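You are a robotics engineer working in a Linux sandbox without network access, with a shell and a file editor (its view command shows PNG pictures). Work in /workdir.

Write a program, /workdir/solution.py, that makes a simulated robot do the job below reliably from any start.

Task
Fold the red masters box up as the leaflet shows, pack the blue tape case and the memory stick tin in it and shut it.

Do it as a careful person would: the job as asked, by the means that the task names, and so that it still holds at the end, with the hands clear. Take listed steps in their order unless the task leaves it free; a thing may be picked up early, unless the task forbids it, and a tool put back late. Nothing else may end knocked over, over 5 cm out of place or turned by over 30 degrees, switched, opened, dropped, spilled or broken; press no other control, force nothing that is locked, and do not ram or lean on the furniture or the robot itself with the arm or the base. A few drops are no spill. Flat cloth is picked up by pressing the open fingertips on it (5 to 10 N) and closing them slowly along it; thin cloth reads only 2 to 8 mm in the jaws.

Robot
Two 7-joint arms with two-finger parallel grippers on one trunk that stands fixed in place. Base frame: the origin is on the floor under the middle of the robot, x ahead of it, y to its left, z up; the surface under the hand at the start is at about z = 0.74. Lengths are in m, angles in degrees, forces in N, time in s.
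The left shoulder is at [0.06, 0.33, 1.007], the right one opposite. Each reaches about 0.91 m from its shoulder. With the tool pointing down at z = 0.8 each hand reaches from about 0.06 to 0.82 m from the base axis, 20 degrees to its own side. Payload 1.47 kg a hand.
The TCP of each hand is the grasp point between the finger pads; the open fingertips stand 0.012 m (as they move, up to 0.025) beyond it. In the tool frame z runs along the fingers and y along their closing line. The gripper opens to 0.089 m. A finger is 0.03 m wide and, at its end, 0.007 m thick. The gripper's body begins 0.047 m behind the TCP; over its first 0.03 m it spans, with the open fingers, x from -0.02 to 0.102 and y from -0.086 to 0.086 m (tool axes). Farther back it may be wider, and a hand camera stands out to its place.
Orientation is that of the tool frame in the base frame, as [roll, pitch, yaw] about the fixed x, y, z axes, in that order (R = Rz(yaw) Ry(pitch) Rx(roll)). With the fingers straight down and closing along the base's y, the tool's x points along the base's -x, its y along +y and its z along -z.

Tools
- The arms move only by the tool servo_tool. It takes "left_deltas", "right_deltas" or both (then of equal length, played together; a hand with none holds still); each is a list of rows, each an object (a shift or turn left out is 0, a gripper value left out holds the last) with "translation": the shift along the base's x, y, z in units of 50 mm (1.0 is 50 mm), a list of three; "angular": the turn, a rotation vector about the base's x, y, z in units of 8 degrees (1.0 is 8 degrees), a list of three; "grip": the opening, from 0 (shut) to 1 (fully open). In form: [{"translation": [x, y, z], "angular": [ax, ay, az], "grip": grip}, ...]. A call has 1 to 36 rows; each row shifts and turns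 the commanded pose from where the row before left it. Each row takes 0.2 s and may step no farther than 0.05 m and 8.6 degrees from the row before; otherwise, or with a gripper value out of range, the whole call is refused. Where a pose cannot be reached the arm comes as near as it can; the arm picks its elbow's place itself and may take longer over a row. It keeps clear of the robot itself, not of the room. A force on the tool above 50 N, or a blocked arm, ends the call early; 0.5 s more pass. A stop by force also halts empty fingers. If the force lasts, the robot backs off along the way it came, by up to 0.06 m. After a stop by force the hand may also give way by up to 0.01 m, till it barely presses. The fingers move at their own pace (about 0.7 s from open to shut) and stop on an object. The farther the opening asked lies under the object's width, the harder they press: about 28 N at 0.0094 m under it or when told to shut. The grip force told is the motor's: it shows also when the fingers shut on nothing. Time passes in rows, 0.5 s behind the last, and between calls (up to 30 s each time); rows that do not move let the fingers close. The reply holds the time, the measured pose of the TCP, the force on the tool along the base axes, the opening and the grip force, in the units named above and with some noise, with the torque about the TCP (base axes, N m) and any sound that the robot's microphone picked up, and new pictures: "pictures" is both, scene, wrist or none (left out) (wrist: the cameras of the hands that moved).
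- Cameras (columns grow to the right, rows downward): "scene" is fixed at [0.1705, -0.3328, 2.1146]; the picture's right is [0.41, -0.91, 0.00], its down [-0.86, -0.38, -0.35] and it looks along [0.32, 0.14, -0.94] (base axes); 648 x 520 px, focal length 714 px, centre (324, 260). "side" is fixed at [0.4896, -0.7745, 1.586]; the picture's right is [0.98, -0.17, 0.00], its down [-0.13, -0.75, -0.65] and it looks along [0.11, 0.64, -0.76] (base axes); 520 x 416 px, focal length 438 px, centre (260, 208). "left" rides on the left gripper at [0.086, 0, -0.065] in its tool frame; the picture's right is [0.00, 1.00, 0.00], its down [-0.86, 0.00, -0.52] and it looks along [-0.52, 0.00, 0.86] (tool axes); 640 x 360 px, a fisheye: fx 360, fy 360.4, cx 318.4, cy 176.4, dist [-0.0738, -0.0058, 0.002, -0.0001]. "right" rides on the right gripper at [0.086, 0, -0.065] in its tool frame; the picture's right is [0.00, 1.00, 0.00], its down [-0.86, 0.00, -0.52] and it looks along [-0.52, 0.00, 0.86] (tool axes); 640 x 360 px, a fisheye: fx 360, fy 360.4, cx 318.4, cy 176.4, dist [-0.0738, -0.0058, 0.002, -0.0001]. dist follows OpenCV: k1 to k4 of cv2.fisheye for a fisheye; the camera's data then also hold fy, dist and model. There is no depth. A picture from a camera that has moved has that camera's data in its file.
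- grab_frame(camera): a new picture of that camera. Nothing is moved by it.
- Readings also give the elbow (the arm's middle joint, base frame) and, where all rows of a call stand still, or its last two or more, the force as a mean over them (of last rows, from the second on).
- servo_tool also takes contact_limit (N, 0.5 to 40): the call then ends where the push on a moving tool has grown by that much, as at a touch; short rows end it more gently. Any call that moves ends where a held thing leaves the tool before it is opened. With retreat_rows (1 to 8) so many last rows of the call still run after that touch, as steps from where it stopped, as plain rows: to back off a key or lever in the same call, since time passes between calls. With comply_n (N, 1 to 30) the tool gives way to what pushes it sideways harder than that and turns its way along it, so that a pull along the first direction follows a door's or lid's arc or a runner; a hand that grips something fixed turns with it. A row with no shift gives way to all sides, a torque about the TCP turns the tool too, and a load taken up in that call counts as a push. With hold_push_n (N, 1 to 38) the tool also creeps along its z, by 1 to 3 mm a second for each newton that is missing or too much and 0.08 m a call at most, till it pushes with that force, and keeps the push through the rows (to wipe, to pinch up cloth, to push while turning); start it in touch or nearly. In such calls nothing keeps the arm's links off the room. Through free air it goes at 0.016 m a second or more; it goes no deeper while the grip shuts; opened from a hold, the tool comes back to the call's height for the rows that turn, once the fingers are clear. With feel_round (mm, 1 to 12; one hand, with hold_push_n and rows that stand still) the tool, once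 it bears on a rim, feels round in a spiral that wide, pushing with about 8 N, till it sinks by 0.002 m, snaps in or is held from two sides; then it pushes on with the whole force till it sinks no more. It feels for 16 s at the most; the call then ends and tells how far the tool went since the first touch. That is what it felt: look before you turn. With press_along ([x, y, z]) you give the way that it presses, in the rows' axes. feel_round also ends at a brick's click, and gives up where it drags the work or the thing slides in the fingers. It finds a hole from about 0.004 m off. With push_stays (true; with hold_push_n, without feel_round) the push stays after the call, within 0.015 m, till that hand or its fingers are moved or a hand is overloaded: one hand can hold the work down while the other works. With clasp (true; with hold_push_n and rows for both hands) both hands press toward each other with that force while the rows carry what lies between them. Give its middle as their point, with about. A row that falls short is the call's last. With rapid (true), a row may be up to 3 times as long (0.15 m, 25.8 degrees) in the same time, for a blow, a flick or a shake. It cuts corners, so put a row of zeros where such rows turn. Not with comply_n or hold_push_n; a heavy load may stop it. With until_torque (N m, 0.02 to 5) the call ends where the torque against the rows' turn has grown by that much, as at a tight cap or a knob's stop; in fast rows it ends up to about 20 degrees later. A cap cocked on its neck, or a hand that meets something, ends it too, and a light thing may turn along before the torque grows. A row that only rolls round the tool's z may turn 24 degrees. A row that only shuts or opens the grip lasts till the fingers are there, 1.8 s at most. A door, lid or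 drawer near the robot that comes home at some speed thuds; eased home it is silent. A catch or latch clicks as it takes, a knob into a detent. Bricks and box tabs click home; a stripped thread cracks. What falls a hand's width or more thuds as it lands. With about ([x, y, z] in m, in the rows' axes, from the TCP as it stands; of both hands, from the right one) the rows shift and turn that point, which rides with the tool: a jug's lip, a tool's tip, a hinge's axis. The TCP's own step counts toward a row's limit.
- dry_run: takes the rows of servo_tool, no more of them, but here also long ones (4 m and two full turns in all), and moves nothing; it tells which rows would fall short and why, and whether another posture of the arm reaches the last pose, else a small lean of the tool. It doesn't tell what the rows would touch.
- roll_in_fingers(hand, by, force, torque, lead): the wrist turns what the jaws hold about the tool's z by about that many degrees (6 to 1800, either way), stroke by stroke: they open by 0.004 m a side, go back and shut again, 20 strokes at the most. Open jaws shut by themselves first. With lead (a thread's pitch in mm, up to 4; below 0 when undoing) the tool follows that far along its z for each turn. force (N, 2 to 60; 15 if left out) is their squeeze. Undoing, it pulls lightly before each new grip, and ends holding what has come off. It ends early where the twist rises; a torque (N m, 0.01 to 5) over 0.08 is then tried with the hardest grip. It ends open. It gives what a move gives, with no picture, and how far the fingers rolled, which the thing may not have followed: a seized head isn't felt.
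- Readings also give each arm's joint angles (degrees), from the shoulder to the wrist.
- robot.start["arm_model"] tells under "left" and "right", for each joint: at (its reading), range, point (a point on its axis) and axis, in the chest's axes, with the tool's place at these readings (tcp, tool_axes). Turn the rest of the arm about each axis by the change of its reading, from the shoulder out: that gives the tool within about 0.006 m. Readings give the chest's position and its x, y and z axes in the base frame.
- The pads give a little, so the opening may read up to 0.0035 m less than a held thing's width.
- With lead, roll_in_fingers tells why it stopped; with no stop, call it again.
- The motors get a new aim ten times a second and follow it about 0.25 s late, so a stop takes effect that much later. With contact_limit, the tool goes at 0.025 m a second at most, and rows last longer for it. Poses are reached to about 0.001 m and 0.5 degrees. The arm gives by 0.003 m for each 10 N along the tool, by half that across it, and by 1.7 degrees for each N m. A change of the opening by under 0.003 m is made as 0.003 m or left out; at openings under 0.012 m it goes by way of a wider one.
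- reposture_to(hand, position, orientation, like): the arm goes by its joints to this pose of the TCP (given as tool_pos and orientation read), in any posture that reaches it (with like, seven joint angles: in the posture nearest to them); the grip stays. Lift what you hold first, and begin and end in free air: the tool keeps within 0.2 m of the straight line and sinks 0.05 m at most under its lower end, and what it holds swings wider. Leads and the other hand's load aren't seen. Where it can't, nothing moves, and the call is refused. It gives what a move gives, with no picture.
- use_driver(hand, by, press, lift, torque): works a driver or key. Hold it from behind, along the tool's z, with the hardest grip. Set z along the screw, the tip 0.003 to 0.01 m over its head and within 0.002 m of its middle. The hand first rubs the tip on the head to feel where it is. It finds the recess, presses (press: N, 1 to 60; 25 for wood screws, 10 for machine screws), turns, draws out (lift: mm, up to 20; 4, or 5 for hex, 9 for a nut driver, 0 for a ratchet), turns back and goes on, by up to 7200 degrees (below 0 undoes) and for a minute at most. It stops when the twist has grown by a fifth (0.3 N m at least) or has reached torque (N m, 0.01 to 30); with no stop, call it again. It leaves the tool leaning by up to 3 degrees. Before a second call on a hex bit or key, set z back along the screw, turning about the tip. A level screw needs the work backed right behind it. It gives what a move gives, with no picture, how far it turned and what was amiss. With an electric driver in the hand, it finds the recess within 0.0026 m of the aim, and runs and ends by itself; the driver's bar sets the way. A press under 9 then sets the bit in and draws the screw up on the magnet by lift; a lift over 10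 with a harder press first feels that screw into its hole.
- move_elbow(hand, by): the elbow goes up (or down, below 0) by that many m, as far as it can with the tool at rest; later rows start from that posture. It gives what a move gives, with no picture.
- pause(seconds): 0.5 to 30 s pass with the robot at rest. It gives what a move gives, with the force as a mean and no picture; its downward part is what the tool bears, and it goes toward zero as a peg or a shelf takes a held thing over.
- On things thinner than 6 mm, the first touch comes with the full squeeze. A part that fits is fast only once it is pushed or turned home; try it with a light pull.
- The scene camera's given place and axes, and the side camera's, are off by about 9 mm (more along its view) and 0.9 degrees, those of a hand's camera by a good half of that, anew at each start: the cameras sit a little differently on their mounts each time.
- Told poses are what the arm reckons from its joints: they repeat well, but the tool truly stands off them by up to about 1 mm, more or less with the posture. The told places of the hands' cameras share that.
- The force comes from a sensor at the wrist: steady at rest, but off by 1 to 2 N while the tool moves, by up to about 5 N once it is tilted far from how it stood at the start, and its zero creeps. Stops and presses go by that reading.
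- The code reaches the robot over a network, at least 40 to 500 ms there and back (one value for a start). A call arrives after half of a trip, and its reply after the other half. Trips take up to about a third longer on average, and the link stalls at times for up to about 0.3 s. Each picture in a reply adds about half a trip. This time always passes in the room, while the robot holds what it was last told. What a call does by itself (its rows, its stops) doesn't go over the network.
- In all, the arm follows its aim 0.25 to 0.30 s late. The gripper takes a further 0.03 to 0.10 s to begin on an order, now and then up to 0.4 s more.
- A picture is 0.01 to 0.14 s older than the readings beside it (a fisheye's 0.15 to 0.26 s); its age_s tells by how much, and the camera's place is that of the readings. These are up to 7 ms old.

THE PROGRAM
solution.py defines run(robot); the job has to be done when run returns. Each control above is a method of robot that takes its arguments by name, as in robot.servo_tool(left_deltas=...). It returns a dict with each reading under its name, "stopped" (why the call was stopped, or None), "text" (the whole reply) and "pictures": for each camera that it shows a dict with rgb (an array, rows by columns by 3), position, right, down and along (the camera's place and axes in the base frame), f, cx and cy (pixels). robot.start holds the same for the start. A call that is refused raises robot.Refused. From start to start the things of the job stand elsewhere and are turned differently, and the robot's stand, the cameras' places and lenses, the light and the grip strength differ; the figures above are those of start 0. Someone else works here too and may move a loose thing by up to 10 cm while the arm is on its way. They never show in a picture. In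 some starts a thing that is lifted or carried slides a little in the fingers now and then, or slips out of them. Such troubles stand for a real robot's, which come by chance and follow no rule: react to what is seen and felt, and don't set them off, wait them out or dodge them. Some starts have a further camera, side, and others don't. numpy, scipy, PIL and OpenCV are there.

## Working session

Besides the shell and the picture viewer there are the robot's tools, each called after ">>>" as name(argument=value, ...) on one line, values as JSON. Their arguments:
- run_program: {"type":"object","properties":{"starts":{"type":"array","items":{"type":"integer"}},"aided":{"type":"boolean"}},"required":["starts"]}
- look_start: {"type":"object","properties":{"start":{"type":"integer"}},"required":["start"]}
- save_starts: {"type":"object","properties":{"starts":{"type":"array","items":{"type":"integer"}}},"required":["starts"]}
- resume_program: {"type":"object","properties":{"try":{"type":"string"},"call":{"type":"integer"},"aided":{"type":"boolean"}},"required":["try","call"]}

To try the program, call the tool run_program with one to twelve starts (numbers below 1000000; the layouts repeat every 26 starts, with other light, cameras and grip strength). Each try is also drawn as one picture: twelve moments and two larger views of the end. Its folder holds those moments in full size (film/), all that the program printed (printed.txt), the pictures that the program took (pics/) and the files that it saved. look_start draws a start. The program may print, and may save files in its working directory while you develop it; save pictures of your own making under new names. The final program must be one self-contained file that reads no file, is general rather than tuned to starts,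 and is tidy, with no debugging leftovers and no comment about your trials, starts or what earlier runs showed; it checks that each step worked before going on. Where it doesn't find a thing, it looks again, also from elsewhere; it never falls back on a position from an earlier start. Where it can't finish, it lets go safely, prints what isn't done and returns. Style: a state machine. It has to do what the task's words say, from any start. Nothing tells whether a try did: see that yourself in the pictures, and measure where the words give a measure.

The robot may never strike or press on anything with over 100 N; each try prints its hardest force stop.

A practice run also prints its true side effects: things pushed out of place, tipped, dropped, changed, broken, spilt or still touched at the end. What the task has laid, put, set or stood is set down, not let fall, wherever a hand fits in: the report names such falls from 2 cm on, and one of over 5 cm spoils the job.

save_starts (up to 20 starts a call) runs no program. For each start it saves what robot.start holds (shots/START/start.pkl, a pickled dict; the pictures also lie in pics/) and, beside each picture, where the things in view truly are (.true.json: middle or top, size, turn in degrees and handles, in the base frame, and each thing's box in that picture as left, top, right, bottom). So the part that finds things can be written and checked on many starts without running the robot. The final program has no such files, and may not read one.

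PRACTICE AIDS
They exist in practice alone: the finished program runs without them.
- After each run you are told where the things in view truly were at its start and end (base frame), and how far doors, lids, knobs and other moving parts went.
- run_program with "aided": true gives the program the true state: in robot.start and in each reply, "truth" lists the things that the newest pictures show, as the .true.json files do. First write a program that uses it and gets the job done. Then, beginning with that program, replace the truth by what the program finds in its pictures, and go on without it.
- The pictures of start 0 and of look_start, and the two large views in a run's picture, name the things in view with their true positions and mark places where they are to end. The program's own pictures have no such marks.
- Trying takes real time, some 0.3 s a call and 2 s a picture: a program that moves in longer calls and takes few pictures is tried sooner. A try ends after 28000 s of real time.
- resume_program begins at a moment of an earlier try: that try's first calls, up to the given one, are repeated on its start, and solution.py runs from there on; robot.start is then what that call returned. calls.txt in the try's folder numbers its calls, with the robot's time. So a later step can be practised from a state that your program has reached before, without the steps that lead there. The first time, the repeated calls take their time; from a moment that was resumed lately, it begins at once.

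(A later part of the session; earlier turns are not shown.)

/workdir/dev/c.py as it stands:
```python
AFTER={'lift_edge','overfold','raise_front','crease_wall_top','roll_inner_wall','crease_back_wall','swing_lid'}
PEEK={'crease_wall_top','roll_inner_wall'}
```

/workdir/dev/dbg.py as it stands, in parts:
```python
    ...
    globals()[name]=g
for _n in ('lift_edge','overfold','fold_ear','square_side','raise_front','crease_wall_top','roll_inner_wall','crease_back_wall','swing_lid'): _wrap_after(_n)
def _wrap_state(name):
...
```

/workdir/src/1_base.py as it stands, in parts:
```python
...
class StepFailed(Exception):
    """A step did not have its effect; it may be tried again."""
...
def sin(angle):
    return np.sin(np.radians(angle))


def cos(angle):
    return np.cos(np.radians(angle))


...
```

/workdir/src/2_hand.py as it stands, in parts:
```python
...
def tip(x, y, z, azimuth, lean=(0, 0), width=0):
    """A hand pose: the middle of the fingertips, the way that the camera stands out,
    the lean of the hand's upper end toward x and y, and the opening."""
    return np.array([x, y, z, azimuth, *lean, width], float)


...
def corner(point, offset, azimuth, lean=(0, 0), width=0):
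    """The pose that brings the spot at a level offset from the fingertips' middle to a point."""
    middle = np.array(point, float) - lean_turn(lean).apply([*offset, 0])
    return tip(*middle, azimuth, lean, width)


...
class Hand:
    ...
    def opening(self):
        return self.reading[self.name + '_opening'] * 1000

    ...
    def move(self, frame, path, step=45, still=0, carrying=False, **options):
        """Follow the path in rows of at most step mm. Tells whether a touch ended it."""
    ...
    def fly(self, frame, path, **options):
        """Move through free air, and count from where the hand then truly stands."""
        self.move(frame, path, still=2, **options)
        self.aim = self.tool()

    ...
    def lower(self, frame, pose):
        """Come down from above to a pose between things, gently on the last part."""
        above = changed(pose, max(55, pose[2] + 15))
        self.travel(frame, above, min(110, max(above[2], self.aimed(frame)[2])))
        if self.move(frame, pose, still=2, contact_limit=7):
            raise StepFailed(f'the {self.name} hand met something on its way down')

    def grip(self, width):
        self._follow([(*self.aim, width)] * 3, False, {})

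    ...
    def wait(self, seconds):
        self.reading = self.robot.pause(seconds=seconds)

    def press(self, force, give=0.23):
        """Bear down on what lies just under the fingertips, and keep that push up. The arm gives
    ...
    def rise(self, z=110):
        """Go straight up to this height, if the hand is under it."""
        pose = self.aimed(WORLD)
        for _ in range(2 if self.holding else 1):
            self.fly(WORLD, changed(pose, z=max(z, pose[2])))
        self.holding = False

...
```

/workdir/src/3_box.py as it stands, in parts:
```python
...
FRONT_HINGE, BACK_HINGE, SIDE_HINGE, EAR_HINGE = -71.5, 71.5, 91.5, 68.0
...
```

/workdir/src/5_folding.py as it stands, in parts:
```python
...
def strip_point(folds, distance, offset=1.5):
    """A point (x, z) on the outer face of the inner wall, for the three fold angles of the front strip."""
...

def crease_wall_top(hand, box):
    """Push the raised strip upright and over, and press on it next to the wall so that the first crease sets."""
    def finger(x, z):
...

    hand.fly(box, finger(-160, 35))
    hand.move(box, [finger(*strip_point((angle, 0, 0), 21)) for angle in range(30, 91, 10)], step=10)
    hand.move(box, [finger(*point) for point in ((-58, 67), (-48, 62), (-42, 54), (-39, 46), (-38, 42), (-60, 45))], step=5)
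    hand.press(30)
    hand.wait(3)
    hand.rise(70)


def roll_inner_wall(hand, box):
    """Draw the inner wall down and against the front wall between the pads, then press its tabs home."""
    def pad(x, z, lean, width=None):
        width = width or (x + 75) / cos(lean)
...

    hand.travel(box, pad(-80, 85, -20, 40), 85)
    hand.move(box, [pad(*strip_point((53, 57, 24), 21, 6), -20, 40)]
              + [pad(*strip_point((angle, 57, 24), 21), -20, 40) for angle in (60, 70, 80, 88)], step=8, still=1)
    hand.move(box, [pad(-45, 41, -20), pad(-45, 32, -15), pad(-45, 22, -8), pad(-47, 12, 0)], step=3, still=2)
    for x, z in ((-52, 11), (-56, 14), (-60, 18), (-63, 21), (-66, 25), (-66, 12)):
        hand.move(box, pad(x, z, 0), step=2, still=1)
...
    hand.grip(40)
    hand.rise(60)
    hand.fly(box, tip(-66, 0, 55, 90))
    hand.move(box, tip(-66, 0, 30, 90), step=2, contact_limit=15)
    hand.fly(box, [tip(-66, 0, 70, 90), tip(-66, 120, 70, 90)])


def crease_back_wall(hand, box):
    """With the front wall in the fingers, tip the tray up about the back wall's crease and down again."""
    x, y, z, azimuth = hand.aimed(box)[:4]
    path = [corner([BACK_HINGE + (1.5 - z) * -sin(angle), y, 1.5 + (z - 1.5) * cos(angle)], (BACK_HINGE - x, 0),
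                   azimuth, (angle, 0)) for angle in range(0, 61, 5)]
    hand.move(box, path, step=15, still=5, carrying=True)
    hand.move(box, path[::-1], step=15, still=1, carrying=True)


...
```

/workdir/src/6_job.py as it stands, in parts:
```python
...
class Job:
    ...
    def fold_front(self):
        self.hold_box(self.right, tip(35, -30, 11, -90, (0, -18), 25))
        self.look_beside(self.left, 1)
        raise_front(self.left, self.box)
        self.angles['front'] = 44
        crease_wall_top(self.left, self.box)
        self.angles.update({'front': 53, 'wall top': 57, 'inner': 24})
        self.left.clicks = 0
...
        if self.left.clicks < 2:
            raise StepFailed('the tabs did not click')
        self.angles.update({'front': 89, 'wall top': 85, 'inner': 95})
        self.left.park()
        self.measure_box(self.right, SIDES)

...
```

```bash
cd /workdir && python3 - <<'E'
s=open('src/5_folding.py').read()
a=s.index("def crease_wall_top"); b=s.index("def crease_back_wall")
new='''def crease_wall_top(hand, box):
    """Push the raised strip upright and then over, so that its two creases set."""
    def finger(x, z):
        return tip(x - 7, 0, z, 90)

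    hand.fly(box, finger(-160, 35))
    hand.move(box, [finger(*strip_point((angle, 0, 0), 21)) for angle in range(30, 91, 10)], step=10)
    hand.move(box, [finger(*point) for point in ((-58, 67), (-48, 62), (-42, 54), (-39, 46), (-38, 38), (-39, 28))], step=4)
    hand.wait(3)
    hand.move(box, [finger(*point) for point in ((-38, 46), (-48, 62), (-70, 72), (-95, 72))], step=8)


def roll_inner_wall(hand, box):
    """With one pad outside the front wall, draw the inner wall down and against it with the other."""
    def pad(x, z, lean, width=None):
        width = width or (x + 75) / cos(lean)
        return corner([x, 0, z], (width / 2, 0), 90, (lean, 0), width)

    hand.fly(box, pad(-106, 72, -25, 46))
    hand.move(box, [pad(-88, 60, -25, 46), pad(-68, 44, -25, 46)], step=5, still=1)
    hand.move(box, [pad(-56, 43, -23, 42), pad(-45, 41, -20)], step=3, still=2)
    hand.move(box, [pad(-45, 32, -15), pad(-45, 22, -8), pad(-47, 12, 0)], step=3, still=2)
    for x, z in ((-52, 11), (-56, 14), (-60, 18), (-63, 21), (-66, 25), (-66, 12)):
        hand.move(box, pad(x, z, 0), step=2, still=1)
    hand.move(box, tip(-68, 0, 12, 90), still=3)
    thickness = hand.opening()
    hand.grip(44)
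    hand.rise(75)
    if thickness > 12:
        raise StepFailed('the inner wall did not come down')


def press_tabs_home(hand, box):
    hand.lower(box, tip(-66, 0, 52, 90))
    hand.move(box, tip(-66, 0, 25, 90), step=2, contact_limit=15)
    hand.rise(70)


'''
open('src/5_folding.py','w').write(s[:a]+new+s[b:])
s=open('src/6_job.py').read()
s=s.replace("        roll_inner_wall(self.left, self.box)\n","        roll_inner_wall(self.left, self.box)\n        press_tabs_home(self.left, self.box)\n")
open('src/6_job.py','w').write(s)
E
sed -i "s/'roll_inner_wall','crease_back_wall'/'roll_inner_wall','press_tabs_home','crease_back_wall'/" dev/dbg.py dev/c.py; ./R 056 fold_front
```

```text
056_start25 call 213 calls.txt has 230
```

>>> resume_program(try="056_start25", call=213, aided=true)

```text
start 25: the program ran to its end; ended at 644 s after 60 calls; force stops 0; side effects: none; picture: runs/061_start25/film.png
truly, at the start (base frame, m): red masters box middle [0.56, -0.007, 0.741], turned -96.0 degrees; blue tape case middle [0.416, 0.279, 0.748], turned -84.0 degrees; red masters box inside top [0.562, -0.007, 0.743], turned -96.0 degrees; memory stick tin middle [0.495, -0.238, 0.748], turned -86.0 degrees; red masters box right front ear middle [0.458, -0.108, 0.741], turned to 0.0 degrees (shut 90.0, open 0.0); red masters box right side middle [0.549, -0.117, 0.741], turned to 0.0 degrees (shut 90.0, open 0.0); red masters box right back ear middle [0.639, -0.126, 0.741], turned to 0.0 degrees (shut 90.0, open 0.0); red masters box left front ear middle [0.479, 0.112, 0.741], turned to 0.0 degrees (shut 90.0, open 0.0); red masters box front wall middle [0.469, 0.002, 0.741], turned to -0.0 degrees (shut 90.0, open 0.0); red masters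 box wall top middle [0.447, 0.004, 0.741], turned to 0.0 degrees (shut 90.0, open 0.0); red masters box inner wall middle [0.425, 0.006, 0.741], turned to 0.0 degrees (shut 90.0, open 0.0); red masters box left side middle [0.571, 0.103, 0.741], turned to 0.0 degrees (shut 90.0, open 0.0); red masters box back wall middle [0.65, -0.016, 0.741], turned to 0.0 degrees (shut 90.0, open 0.0); red masters box right lid wing middle [0.728, -0.125, 0.741], turned to 0.0 degrees (shut 90.0, open 0.0); red masters box left back ear middle [0.66, 0.094, 0.741], turned to 0.0 degrees (shut 90.0, open 0.0); box leaflet middle [0.776, -0.38, 0.873], turned -74.0 degrees
truly, at the end (base frame, m): red masters box middle [0.503, 0.14, 0.742], turned -90.0 degrees; blue tape case middle [0.52, 0.44, 0.748], turned -90.0 degrees; red masters box inside top [0.504, 0.14, 0.743], turned -90.0 degrees; memory stick tin middle [0.5, -0.32, 0.748], turned -90.0 degrees; red masters box left front ear middle [0.431, 0.211, 0.764], turned to 81.2 degrees (shut 90.0, open 0.0); red masters box left side middle [0.503, 0.234, 0.76], turned to 81.7 degrees (shut 90.0, open 0.0); red masters box inner wall middle [0.411, 0.14, 0.798], turned to 1.5 degrees (shut 90.0, open 0.0); red masters box wall top middle [0.409, 0.14, 0.776], turned to 39.6 degrees (shut 90.0, open 0.0); red masters box front wall middle [0.42, 0.14, 0.757], turned to 54.5 degrees (shut 90.0, open 0.0); red masters box left back ear middle [0.575, 0.213, 0.763], turned to 80.3 degrees (shut 90.0, open 0.0)
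truly, parts that move: red masters box right front ear turns from 90 (shut) to 0 (open) degrees: 0 at the start, 0 to 132.2 on the way, 81.2 at the end; red masters box right side turns from 90 (shut) to 0 (open) degrees: 0 at the start, 0 to 86.1 on the way, 81.7 at the end; red masters box right back ear turns from 90 (shut) to 0 (open) degrees: 0 at the start, 0 to 82 on the way, 82 at the end; red masters box left front ear turns from 90 (shut) to 0 (open) degrees: 0 at the start, 0 to 130.4 on the way, 81.2 at the end; red masters box front wall turns from 90 (shut) to 0 (open) degrees: -0 at the start, -0 to 96.1 on the way, 54.5 at the end; red masters box wall top turns from 90 (shut) to 0 (open) degrees: 0 at the start, 0 to 71.7 on the way, 39.6 at the end; red masters box inner wall turns from 90 (shut) to 0 (open) degrees: 0 at the start, 0 to 13.2 on the way, 1.5 at the end; red masters box left side turns from 90 (shut) to 0 (open) degrees: 0 at the start, 0 to 86.8 on the way, 81.7 at the end
fold_front: the inner wall did not come down
Not done: fold front, fetch tape, fold back wall, fold wings and flap, pack tape, pack tin, shut lid
```

```bash
cd /workdir && ./L | grep -v '^    [a-z~^]'
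```

```text
/workdir/runs/061_start25
[fold_front] call 213 t=527
  fit measure_box 215 err [-0.8 -0.1] -0.1 249 0.94 | LS=87 RS=86 LF=81 RF=79 LB=80 RB=82
  fit look_beside 221 err [ 0.  -0.3] 0.0 261 0.76 | 
  after raise_front 233 LS=83 RS=82 FW=43 WT=1 IW=1
     crease_wall_top 236 aim [-80.    0.   67.4] at [-80.2  -0.4  67. ] w0.0 F [-1.4 -1.1  0.6]  LS=82 RS=81 LF=89 RF=89 FW=89 WT=4 IW=3
     crease_wall_top 238 aim [-46.   0.  28.] at [-44.8  -0.2  44.5] w0.0 F [-15.2   7.1  34.7]  LS=79 RS=78 LF=127 RF=131 FW=96 WT=64 IW=13
     crease_wall_top 241 aim [-102.    0.   72.] at [-102.1   -0.5   71.7] w0.0 F [ 0.2 -0.1 -0.1]  RS=80 LF=81 RF=80 FW=55 WT=36 IW=2
  after crease_wall_top 242 
     roll_inner_wall 245 aim [-88.8   0.   34.3] at [-88.   -0.9  35.4] w46.5 F [-1.5 -0.4  5.3]  LF=95 RF=95 FW=90 WT=45
     roll_inner_wall 247 aim [-60.    0.   35.5] at [-60.3  -1.   36.4] w34.0 F [-1.9 -0.6  3.3]  LF=101 RF=101 FW=92 WT=52 IW=3
     roll_inner_wall 249 aim [-61.   0.  12.] at [-60.   -1.2  16.1] w33.3 F [-2.1  0.6  9.5]  LS=82 RS=82 RF=102 WT=61 IW=6
     roll_inner_wall 251 aim [-63.5   0.   11. ] at [-60.6  -1.3  16. ] w33.3 F [ 0.4 -1.   8.9]  RF=101 FW=91
     roll_inner_wall 254 aim [-65.5   0.   14. ] at [-64.4  -1.2  16.3] w33.3 F [ 0.6 -0.7  6.1]  LF=92 RF=92 FW=85 WT=64 IW=8
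     roll_inner_wall 256 aim [-67.5   0.   18. ] at [-67.1  -0.5  18.5] w33.3 F [ 0.7 -1.5  2.5]  LF=88 RF=88 FW=82
     roll_inner_wall 258 aim [-69.   0.  21.] at [-69.1  -0.1  20.9] w33.3 F [-0.2 -0.2  1.8]  WT=61
     roll_inner_wall 260 aim [-70.5   0.   25. ] at [-70.3  -0.1  24.8] w33.3 F [-0.7 -0.1  0.7]  FW=84 WT=54 IW=6
     roll_inner_wall 262 aim [-70.5   0.   12. ] at [-68.6  -0.3  16.3] w33.7 F [-0.9  1.  10. ]  LF=87 RF=87 FW=78 WT=72 IW=8
     roll_inner_wall 264 aim [-68.   0.  12.] at [-66.6  -0.7  15.5] w33.7 F [-1.5  2.2 12.1]  LF=88 RF=88 FW=81 IW=5
>> fold_front: the inner wall did not come down
>> Not done: fold front, fetch tape, fold back wall, fold wings and flap, pack tape, pack tin, shut lid
END LS=82 RS=82 LF=81 RF=81 LB=80 RB=82 FW=54 WT=40 IW=2 BW=0 LID=-0 LW=0 RW=0
calls 273 t 643.5
```

```bash
cd /workdir && ls runs/061_start25/pics | tr '\n' ' ' | cut -c1-600; ./M left 3 0.6 2 6
```

```text
256_right.json 256_right.png 258_right.json 258_right.png 264_left.json 264_left.png 277_scene.json 277_scene.png 280_left.json 280_left.png 282_left.json 282_left.png 285_left.json 285_left.png 286_scene.json 286_scene.png 289_left.json 289_left.png 291_left.json 291_left.png 293_left.json 293_left.png 295_left.json 295_left.png 298_left.json 298_left.png 300_left.json 300_left.png 302_left.json 302_left.png 304_left.json 304_left.png 306_left.json 306_left.png 308_left.json 308_left.png 318_scene.json 318_scene.png 
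```

View /workdir/v/m.png

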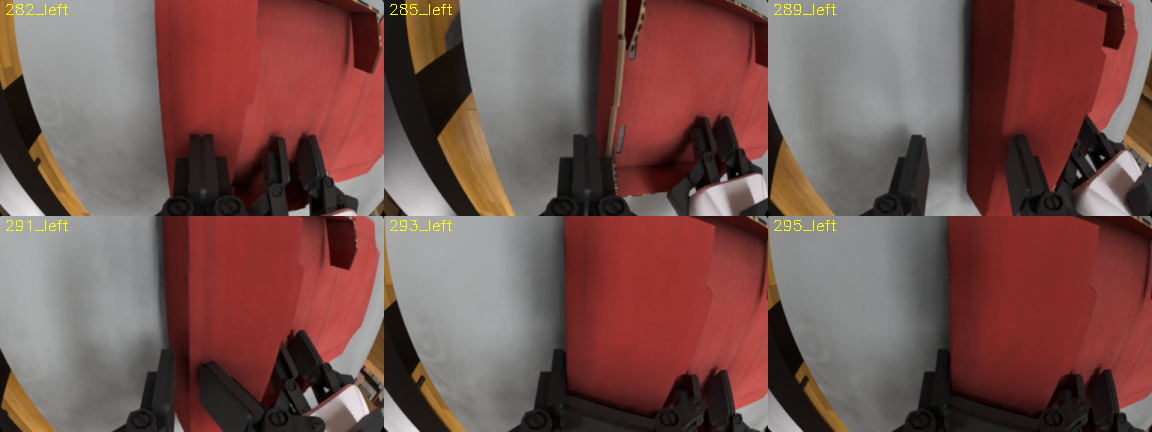

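```bash
cd /workdir && python3 - <<'E'
s=open('src/5_folding.py').read()
s=s.replace('''((-58, 67), (-48, 62), (-42, 54), (-39, 46), (-38, 38), (-39, 28))], step=4)
    hand.wait(3)
    hand.move(box, [finger(*point) for point in ((-38, 46), (-48, 62), (-70, 72), (-95, 72))], step=8)
''','''((-58, 67), (-48, 62), (-40, 56), (-32, 50))], step=4)
    for point in ((-34, 42), (-37, 34), (-39, 26), (-41, 18), (-43, 12)):
        hand.move(box, finger(*point), step=4)
    hand.wait(3)
    hand.move(box, [finger(*point) for point in ((-36, 30), (-36, 50), (-48, 66), (-70, 72), (-95, 72))], step=8)
''')
open('src/5_folding.py','w').write(s)
E
./R 056 fold_front
```

```text
056_start25 call 213 calls.txt has 230
```

>>> resume_program(try="056_start25", call=213, aided=true)

```text
start 25: the program ran to its end; ended at 609 s after 40 calls; force stops 1, the hardest at 55 N; side effects: none; picture: runs/062_start25/film.png
truly, at the start (base frame, m): red masters box middle [0.56, -0.007, 0.741], turned -96.0 degrees; blue tape case middle [0.416, 0.279, 0.748], turned -84.0 degrees; red masters box inside top [0.562, -0.007, 0.743], turned -96.0 degrees; memory stick tin middle [0.495, -0.238, 0.748], turned -86.0 degrees; red masters box right front ear middle [0.458, -0.108, 0.741], turned to 0.0 degrees (shut 90.0, open 0.0); red masters box right side middle [0.549, -0.117, 0.741], turned to 0.0 degrees (shut 90.0, open 0.0); red masters box right back ear middle [0.639, -0.126, 0.741], turned to 0.0 degrees (shut 90.0, open 0.0); red masters box left front ear middle [0.479, 0.112, 0.741], turned to 0.0 degrees (shut 90.0, open 0.0); red masters box front wall middle [0.469, 0.002, 0.741], turned to -0.0 degrees (shut 90.0, open 0.0); red masters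 box wall top middle [0.447, 0.004, 0.741], turned to 0.0 degrees (shut 90.0, open 0.0); red masters box inner wall middle [0.425, 0.006, 0.741], turned to 0.0 degrees (shut 90.0, open 0.0); red masters box left side middle [0.571, 0.103, 0.741], turned to 0.0 degrees (shut 90.0, open 0.0); red masters box back wall middle [0.65, -0.016, 0.741], turned to 0.0 degrees (shut 90.0, open 0.0); red masters box right lid wing middle [0.728, -0.125, 0.741], turned to 0.0 degrees (shut 90.0, open 0.0); red masters box left back ear middle [0.66, 0.094, 0.741], turned to 0.0 degrees (shut 90.0, open 0.0); box leaflet middle [0.776, -0.38, 0.873], turned -74.0 degrees
truly, at the end (base frame, m): red masters box middle [0.508, 0.145, 0.742], turned -90.0 degrees; blue tape case middle [0.52, 0.44, 0.748], turned -90.0 degrees; red masters box inside top [0.51, 0.145, 0.743], turned -90.0 degrees; memory stick tin middle [0.5, -0.32, 0.748], turned -90.0 degrees; red masters box left front ear middle [0.436, 0.22, 0.766], turned to 80.7 degrees (shut 90.0, open 0.0); red masters box left side middle [0.509, 0.242, 0.76], turned to 74.1 degrees (shut 90.0, open 0.0); red masters box inner wall middle [0.417, 0.146, 0.799], turned to 5.4 degrees (shut 90.0, open 0.0); red masters box wall top middle [0.416, 0.146, 0.777], turned to 31.4 degrees (shut 90.0, open 0.0); red masters box front wall middle [0.426, 0.146, 0.758], turned to 57.3 degrees (shut 90.0, open 0.0); red masters box left back ear middle [0.58, 0.221, 0.765], turned to 80.4 degrees (shut 90.0, open 0.0)
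truly, parts that move: red masters box right front ear turns from 90 (shut) to 0 (open) degrees: 0 at the start, 0 to 144 on the way, 82 at the end; red masters box right side turns from 90 (shut) to 0 (open) degrees: 0 at the start, 0 to 86.1 on the way, 74.8 at the end; red masters box right back ear turns from 90 (shut) to 0 (open) degrees: 0 at the start, 0 to 82 on the way, 82 at the end; red masters box left front ear turns from 90 (shut) to 0 (open) degrees: 0 at the start, 0 to 138.9 on the way, 80.7 at the end; red masters box front wall turns from 90 (shut) to 0 (open) degrees: -0 at the start, -0 to 99.7 on the way, 57.3 at the end; red masters box wall top turns from 90 (shut) to 0 (open) degrees: 0 at the start, 0 to 59.2 on the way, 31.4 at the end; red masters box inner wall turns from 90 (shut) to 0 (open) degrees: 0 at the start, 0 to 18.2 on the way, 5.4 at the end; red masters box left side turns from 90 (shut) to 0 (open) degrees: 0 at the start, 0 to 86.8 on the way, 74.1 at the end
fold_front: the left arm stopped in row 2 (left hand): the force on the tool passed its limit at 55 N (the readings are from after the stop); the commanded pose is now the measured one
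Not done: fold front, fetch tape, fold back wall, fold wings and flap, pack tape, pack tin, shut lid
```

```bash
cd /workdir && ./L | grep -v '^    [a-z~^]'
```

```text
/workdir/runs/062_start25
[fold_front] call 213 t=527
  fit measure_box 215 err [-0.8 -0.1] -0.1 249 0.94 | LS=87 RS=86 LF=81 RF=79 LB=80 RB=82
  fit look_beside 221 err [-0.1 -0.4] -0.0 261 0.75 | 
  after raise_front 233 LS=84 RS=82 FW=44 WT=1 IW=1
     crease_wall_top 236 aim [-80.    0.   67.4] at [-80.6   0.   67. ] w0.0 F [-1.7 -0.9 -0.6]  LS=82 RS=81 LF=89 RF=89 FW=89 WT=4 IW=3
     crease_wall_top 238 aim [-39.   0.  50.] at [-39.9  -0.8  51.4] w0.0 F [-3.8 -0.2  3.1]  LS=73 RS=77 LF=130 RF=143 FW=99 WT=51 IW=11
     crease_wall_top 240 aim [-41.   0.  42.] at [-38.1  -0.9  48.2] w0.0 F [-2.5  0.9 11. ]  RS=75 LF=131 RF=140 FW=100 WT=55
     crease_wall_top 242 aim [-44.   0.  34.] at [-37.6  -0.7  46.9] w0.0 F [-1.2  2.8 20.1]  RS=73 LF=134 RF=137 WT=56 IW=14
     crease_wall_top 244 aim [-46.   0.  26.] at [-37.2  -0.8  45.6] w0.0 F [-4.9  6.  34.5]  LS=75 RS=74 LF=136 RF=138 IW=16
     crease_wall_top 246 aim [-48.   0.  18.] at [-37.2  -0.8  44.5] w0.0 F [-6.   8.7 46.9]  RS=76 LF=139 RF=140 WT=57 IW=18
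   STOP 247 stopped in row 2 (left hand): the force on the tool passed its limit at 55 N (the readings are from after the stop); the commanded pose is now the measured one
>> fold_front: the left arm stopped in row 2 (left hand): the force on the tool passed its limit at 55 N (the readings are from after the stop); the commanded pose is now the measured one
>> Not done: fold front, fetch tape, fold back wall, fold wings and flap, pack tape, pack tin, shut lid
END LS=74 RS=75 LF=81 RF=82 LB=80 RB=82 FW=57 WT=31 IW=5 BW=0 LID=-0 LW=0 RW=0
calls 253 t 609.1
```

```bash
cd /workdir && python3 - <<'E'
s=open('src/5_folding.py').read()
a=s.index("    hand.move(box, [finger(*point) for point in ((-58, 67)"); b=s.index("    for x, z in ((-52, 11)")
s=s[:a]+'''    for point in ((-58, 67), (-48, 62), (-43, 55), (-44, 48), (-52, 45), (-62, 44)):
        hand.move(box, finger(*point), step=4)
    hand.press(25)
    hand.wait(3)
    hand.rise(55)
    hand.move(box, [finger(-75, 66), finger(-100, 66)], step=8)


def roll_inner_wall(hand, box):
    """With one pad outside the front wall, draw the inner wall down and against it with the other."""
    def pad(x, z, lean, width=None):
        width = width or (x + 75) / cos(lean)
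        return corner([x, 0, z], (width / 2, 0), 90, (lean, 0), width)

    arc = [pad(FRONT_HINGE - 3 + 58 * sin(angle), 58 * cos(angle), -27, 40) for angle in range(-30, 31, 10)]
    hand.fly(box, arc[0])
    hand.move(box, arc, step=5, still=1)
    hand.move(box, pad(-45, 41, -20), step=3, still=2)
    hand.move(box, pad(-45, 32, -15), step=3, still=2)
    hand.move(box, [pad(-45, 22, -8), pad(-47, 12, 0)], step=3, still=2)
'''+s[b:]
open('src/5_folding.py','w').write(s)
E
./R 056 fold_front
```

```text
056_start25 call 213 calls.txt has 230
```

>>> resume_program(try="056_start25", call=213, aided=true)

```text
start 25: the program ran to its end; ended at 656 s after 76 calls; force stops 0; side effects: none; picture: runs/063_start25/film.png
truly, at the start (base frame, m): red masters box middle [0.56, -0.007, 0.741], turned -96.0 degrees; blue tape case middle [0.416, 0.279, 0.748], turned -84.0 degrees; red masters box inside top [0.562, -0.007, 0.743], turned -96.0 degrees; memory stick tin middle [0.495, -0.238, 0.748], turned -86.0 degrees; red masters box right front ear middle [0.458, -0.108, 0.741], turned to 0.0 degrees (shut 90.0, open 0.0); red masters box right side middle [0.549, -0.117, 0.741], turned to 0.0 degrees (shut 90.0, open 0.0); red masters box right back ear middle [0.639, -0.126, 0.741], turned to 0.0 degrees (shut 90.0, open 0.0); red masters box left front ear middle [0.479, 0.112, 0.741], turned to 0.0 degrees (shut 90.0, open 0.0); red masters box front wall middle [0.469, 0.002, 0.741], turned to -0.0 degrees (shut 90.0, open 0.0); red masters box wall top middle [0.447, 0.004, 0.741], turned to 0.0 degrees (shut 90.0, open 0.0); red masters box inner wall middle [0.425, 0.006, 0.741], turned to 0.0 degrees (shut 90.0, open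 0.0); red masters box left side middle [0.571, 0.103, 0.741], turned to 0.0 degrees (shut 90.0, open 0.0); red masters box back wall middle [0.65, -0.016, 0.741], turned to 0.0 degrees (shut 90.0, open 0.0); red masters box right lid wing middle [0.728, -0.125, 0.741], turned to 0.0 degrees (shut 90.0, open 0.0); red masters box left back ear middle [0.66, 0.094, 0.741], turned to 0.0 degrees (shut 90.0, open 0.0); box leaflet middle [0.776, -0.38, 0.873], turned -74.0 degrees
truly, at the end (base frame, m): red masters box middle [0.502, 0.139, 0.742], turned -90.0 degrees; blue tape case middle [0.52, 0.44, 0.748], turned -90.0 degrees; red masters box inside top [0.504, 0.139, 0.743], turned -90.0 degrees; memory stick tin middle [0.5, -0.32, 0.748], turned -90.0 degrees; red masters box left front ear middle [0.43, 0.211, 0.764], turned to 80.5 degrees (shut 90.0, open 0.0); red masters box left side middle [0.502, 0.234, 0.76], turned to 80.1 degrees (shut 90.0, open 0.0); red masters box inner wall middle [0.409, 0.139, 0.797], turned to 1.5 degrees (shut 90.0, open 0.0); red masters box wall top middle [0.408, 0.139, 0.776], turned to 37.7 degrees (shut 90.0, open 0.0); red masters box front wall middle [0.419, 0.139, 0.757], turned to 53.3 degrees (shut 90.0, open 0.0); red masters box left back ear middle [0.574, 0.213, 0.764], turned to 80.3 degrees (shut 90.0, open 0.0)
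truly, parts that move: red masters box right front ear turns from 90 (shut) to 0 (open) degrees: 0 at the start, 0 to 126.1 on the way, 79.6 at the end; red masters box right side turns from 90 (shut) to 0 (open) degrees: 0 at the start, 0 to 86.1 on the way, 80.1 at the end; red masters box right back ear turns from 90 (shut) to 0 (open) degrees: 0 at the start, 0 to 82 on the way, 82 at the end; red masters box left front ear turns from 90 (shut) to 0 (open) degrees: 0 at the start, 0 to 124.1 on the way, 80.5 at the end; red masters box front wall turns from 90 (shut) to 0 (open) degrees: -0 at the start, -0 to 95 on the way, 53.3 at the end; red masters box wall top turns from 90 (shut) to 0 (open) degrees: 0 at the start, 0 to 68.6 on the way, 37.7 at the end; red masters box inner wall turns from 90 (shut) to 0 (open) degrees: 0 at the start, 0 to 12.3 on the way, 1.5 at the end; red masters box left side turns from 90 (shut) to 0 (open) degrees: 0 at the start, 0 to 86.8 on the way, 80.1 at the end
fold_front: the inner wall did not come down
Not done: fold front, fetch tape, fold back wall, fold wings and flap, pack tape, pack tin, shut lid
```

```bash
cd /workdir && ./L | grep -v '^    [a-z~^]'
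```

```text
/workdir/runs/063_start25
[fold_front] call 213 t=527
  fit measure_box 215 err [-0.8 -0.1] -0.1 249 0.94 | LS=87 RS=86 LF=81 RF=79 LB=80 RB=82
  fit look_beside 221 err [ 0.  -0.3] 0.0 261 0.76 | 
  after raise_front 232 LS=83 RS=82 FW=44 WT=2 IW=1
     crease_wall_top 235 aim [-80.    0.   67.4] at [-79.6   0.1  67.5] w0.0 F [-1.3 -0.6 -0.6]  LS=82 RS=81 LF=90 RF=90 FW=90 WT=5 IW=3
     crease_wall_top 237 aim [-65.   0.  67.] at [-66.9   0.3  66.1] w0.0 F [-4.5  0.  -0.6]  LF=109 RF=106 FW=93 WT=13 IW=10
     crease_wall_top 239 aim [-55.   0.  62.] at [-56.6   0.3  62.1] w0.0 F [-4.9 -0.1  0.9]  LS=81 LF=121 RF=118 FW=94 WT=26 IW=12
     crease_wall_top 241 aim [-50.   0.  55.] at [-50.2   0.2  56.8] w0.0 F [-4.9  0.7  3.6]  LS=79 RS=80 LF=124 RF=126 FW=95 WT=37
     crease_wall_top 243 aim [-51.   0.  48.] at [-47.7  -0.   52.8] w0.0 F [-1.2  1.3  6. ]  LS=78 LF=114 RF=119 WT=48
     crease_wall_top 245 aim [-59.   0.  45.] at [-54.5  -0.2  50.6] w0.0 F [ 0.9 -0.   7.6]  LF=103 RF=102 FW=92 WT=52 IW=9
     crease_wall_top 247 aim [-69.   0.  44.] at [-66.4  -0.3  48.6] w0.0 F [-1.2  0.   5.1]  LF=98 RF=98 WT=40 IW=4
     press 249 at [-65.1  -0.7  43.6] F [ 0.5  0.1 24.3] LF=105 RF=106 WT=56 IW=3
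     crease_wall_top 254 aim [-107.    0.   66.] at [-107.3   -0.3   65.4] w0.0 F [-0.3 -0.4  0. ]  LS=79 LF=81 RF=80 FW=55 WT=31 IW=2
  after crease_wall_top 255 
     roll_inner_wall 258 aim [-63.3   0.   41.1] at [-61.8  -0.6  42.3] w40.3 F [-1.8  1.   3.9]  LF=102 RF=102 FW=92 WT=51 IW=6
     roll_inner_wall 260 aim [-60.    0.   35.5] at [-54.6  -0.7  40.6] w33.7 F [ 0.6  2.6 12.3]  LF=104 RF=104 WT=57 IW=12
     roll_inner_wall 263 aim [-60.   0.  28.] at [-57.6  -2.4  31.1] w32.3 F [-0.5 -1.1  7.5]  LS=80 LF=102 RF=102 WT=56 IW=6
     roll_inner_wall 265 aim [-61.   0.  12.] at [-59.8  -2.2  16.8] w33.3 F [-5.  -0.7 12. ]  LF=104 RF=104 WT=58
     roll_inner_wall 267 aim [-63.5   0.   11. ] at [-60.6  -2.1  16.8] w33.3 F [-0.7 -0.1 10.9]  LF=102 RF=102 FW=91
     roll_inner_wall 270 aim [-65.5   0.   14. ] at [-62.6  -2.   17.3] w33.3 F [ 0.6 -2.5  7.6]  LF=96 RF=96 FW=88 WT=60 IW=8
     roll_inner_wall 272 aim [-67.5   0.   18. ] at [-66.4  -1.1  18.9] w33.3 F [ 0.7 -1.5  2.9]  LF=90 RF=90 FW=83 WT=62
     roll_inner_wall 274 aim [-69.   0.  21.] at [-68.4  -0.7  21. ] w33.3 F [ 0.3 -0.7  2.3]  LF=88 RF=88 FW=82 WT=59
     roll_inner_wall 276 aim [-70.5   0.   25. ] at [-70.6   0.3  24. ] w33.3 F [-0.  -0.7  2. ]  WT=55
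     roll_inner_wall 278 aim [-70.5   0.   12. ] at [-68.7  -0.1  16.3] w33.7 F [ 0.   1.2 12.9]  FW=78 WT=68 IW=10
     roll_inner_wall 280 aim [-68.   0.  12.] at [-66.   -0.5  16. ] w34.0 F [-1.6  0.9 15.2]  LF=93 RF=94 FW=82 IW=7
>> fold_front: the inner wall did not come down
>> Not done: fold front, fetch tape, fold back wall, fold wings and flap, pack tape, pack tin, shut lid
END LS=80 RS=80 LF=80 RF=80 LB=80 RB=82 FW=53 WT=38 IW=2 BW=0 LID=-0 LW=0 RW=0
calls 289 t 655.6
```

```bash
cd /workdir && wc -l src/*.py && cat dev/c.py && cat B R L M
```

```text
   73 src/1_base.py
  222 src/2_hand.py
   76 src/3_box.py
  225 src/4_vision.py
  213 src/5_folding.py
  327 src/6_job.py
 1136 total
AFTER={'lift_edge','overfold','raise_front','crease_wall_top','roll_inner_wall','press_tabs_home','crease_back_wall','swing_lid'}
PEEK={'crease_wall_top','roll_inner_wall'}

#!/bin/bash
# build solution.py from src/, plus optional debug files
cd /workdir; cat src/*.py "$@" > solution.py; python3 -m pyflakes solution.py 2>/dev/null | head; python3 -c "import ast;ast.parse(open('solution.py').read())"
#!/usr/bin/env python3
# ./R run_prefix state : build solution.py to resume at that state of that run; prints the call number
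import sys,glob,os
d=glob.glob(f'/workdir/runs/{sys.argv[1]}*')[0]; S=eval(open(d+'/saved.txt').read())[sys.argv[2]]
open('/workdir/dev/r.py','w').write('RESUME='+repr(S)+'\n'); os.system('/workdir/B dev/dbg.py dev/c.py dev/r.py'); print(os.path.basename(d),'call',S['call'], 'calls.txt has',len(open(d+'/calls.txt').readlines()))
#!/bin/bash
d=$(ls -d /workdir/runs/* | sort -V | tail -1); echo $d; cut -c1-${1:-250} $d/log.txt
#!/usr/bin/env python3
# montage of the last run's pictures: ./M cam [cols] [scale] [first] [count]
import sys,glob,cv2,numpy as np
run=sorted(glob.glob('/workdir/runs/*'))[-1]
a=sys.argv[1:]+[None]*5
fs=sorted(glob.glob(f'{run}/pics/*_{a[0]}.png'),key=lambda f:int(f.split('/')[-1].split('_')[0])); cols=int(a[1] or 3); sc=float(a[2] or .75)
fs=fs[int(a[3] or 0):][:int(a[4] or 12)]
ims=[]
for f in fs:
    im=cv2.resize(cv2.imread(f),None,fx=sc,fy=sc,interpolation=cv2.INTER_AREA); cv2.putText(im,f.split('/')[-1][:-4],(4,14),0,.5,(0,255,255),1); ims.append(im)
while len(ims)%cols: ims.append(ims[0]*0)
cv2.imwrite('/workdir/v/m.png',np.vstack([np.hstack(ims[i:i+cols]) for i in range(0,len(ims),cols)]))
```

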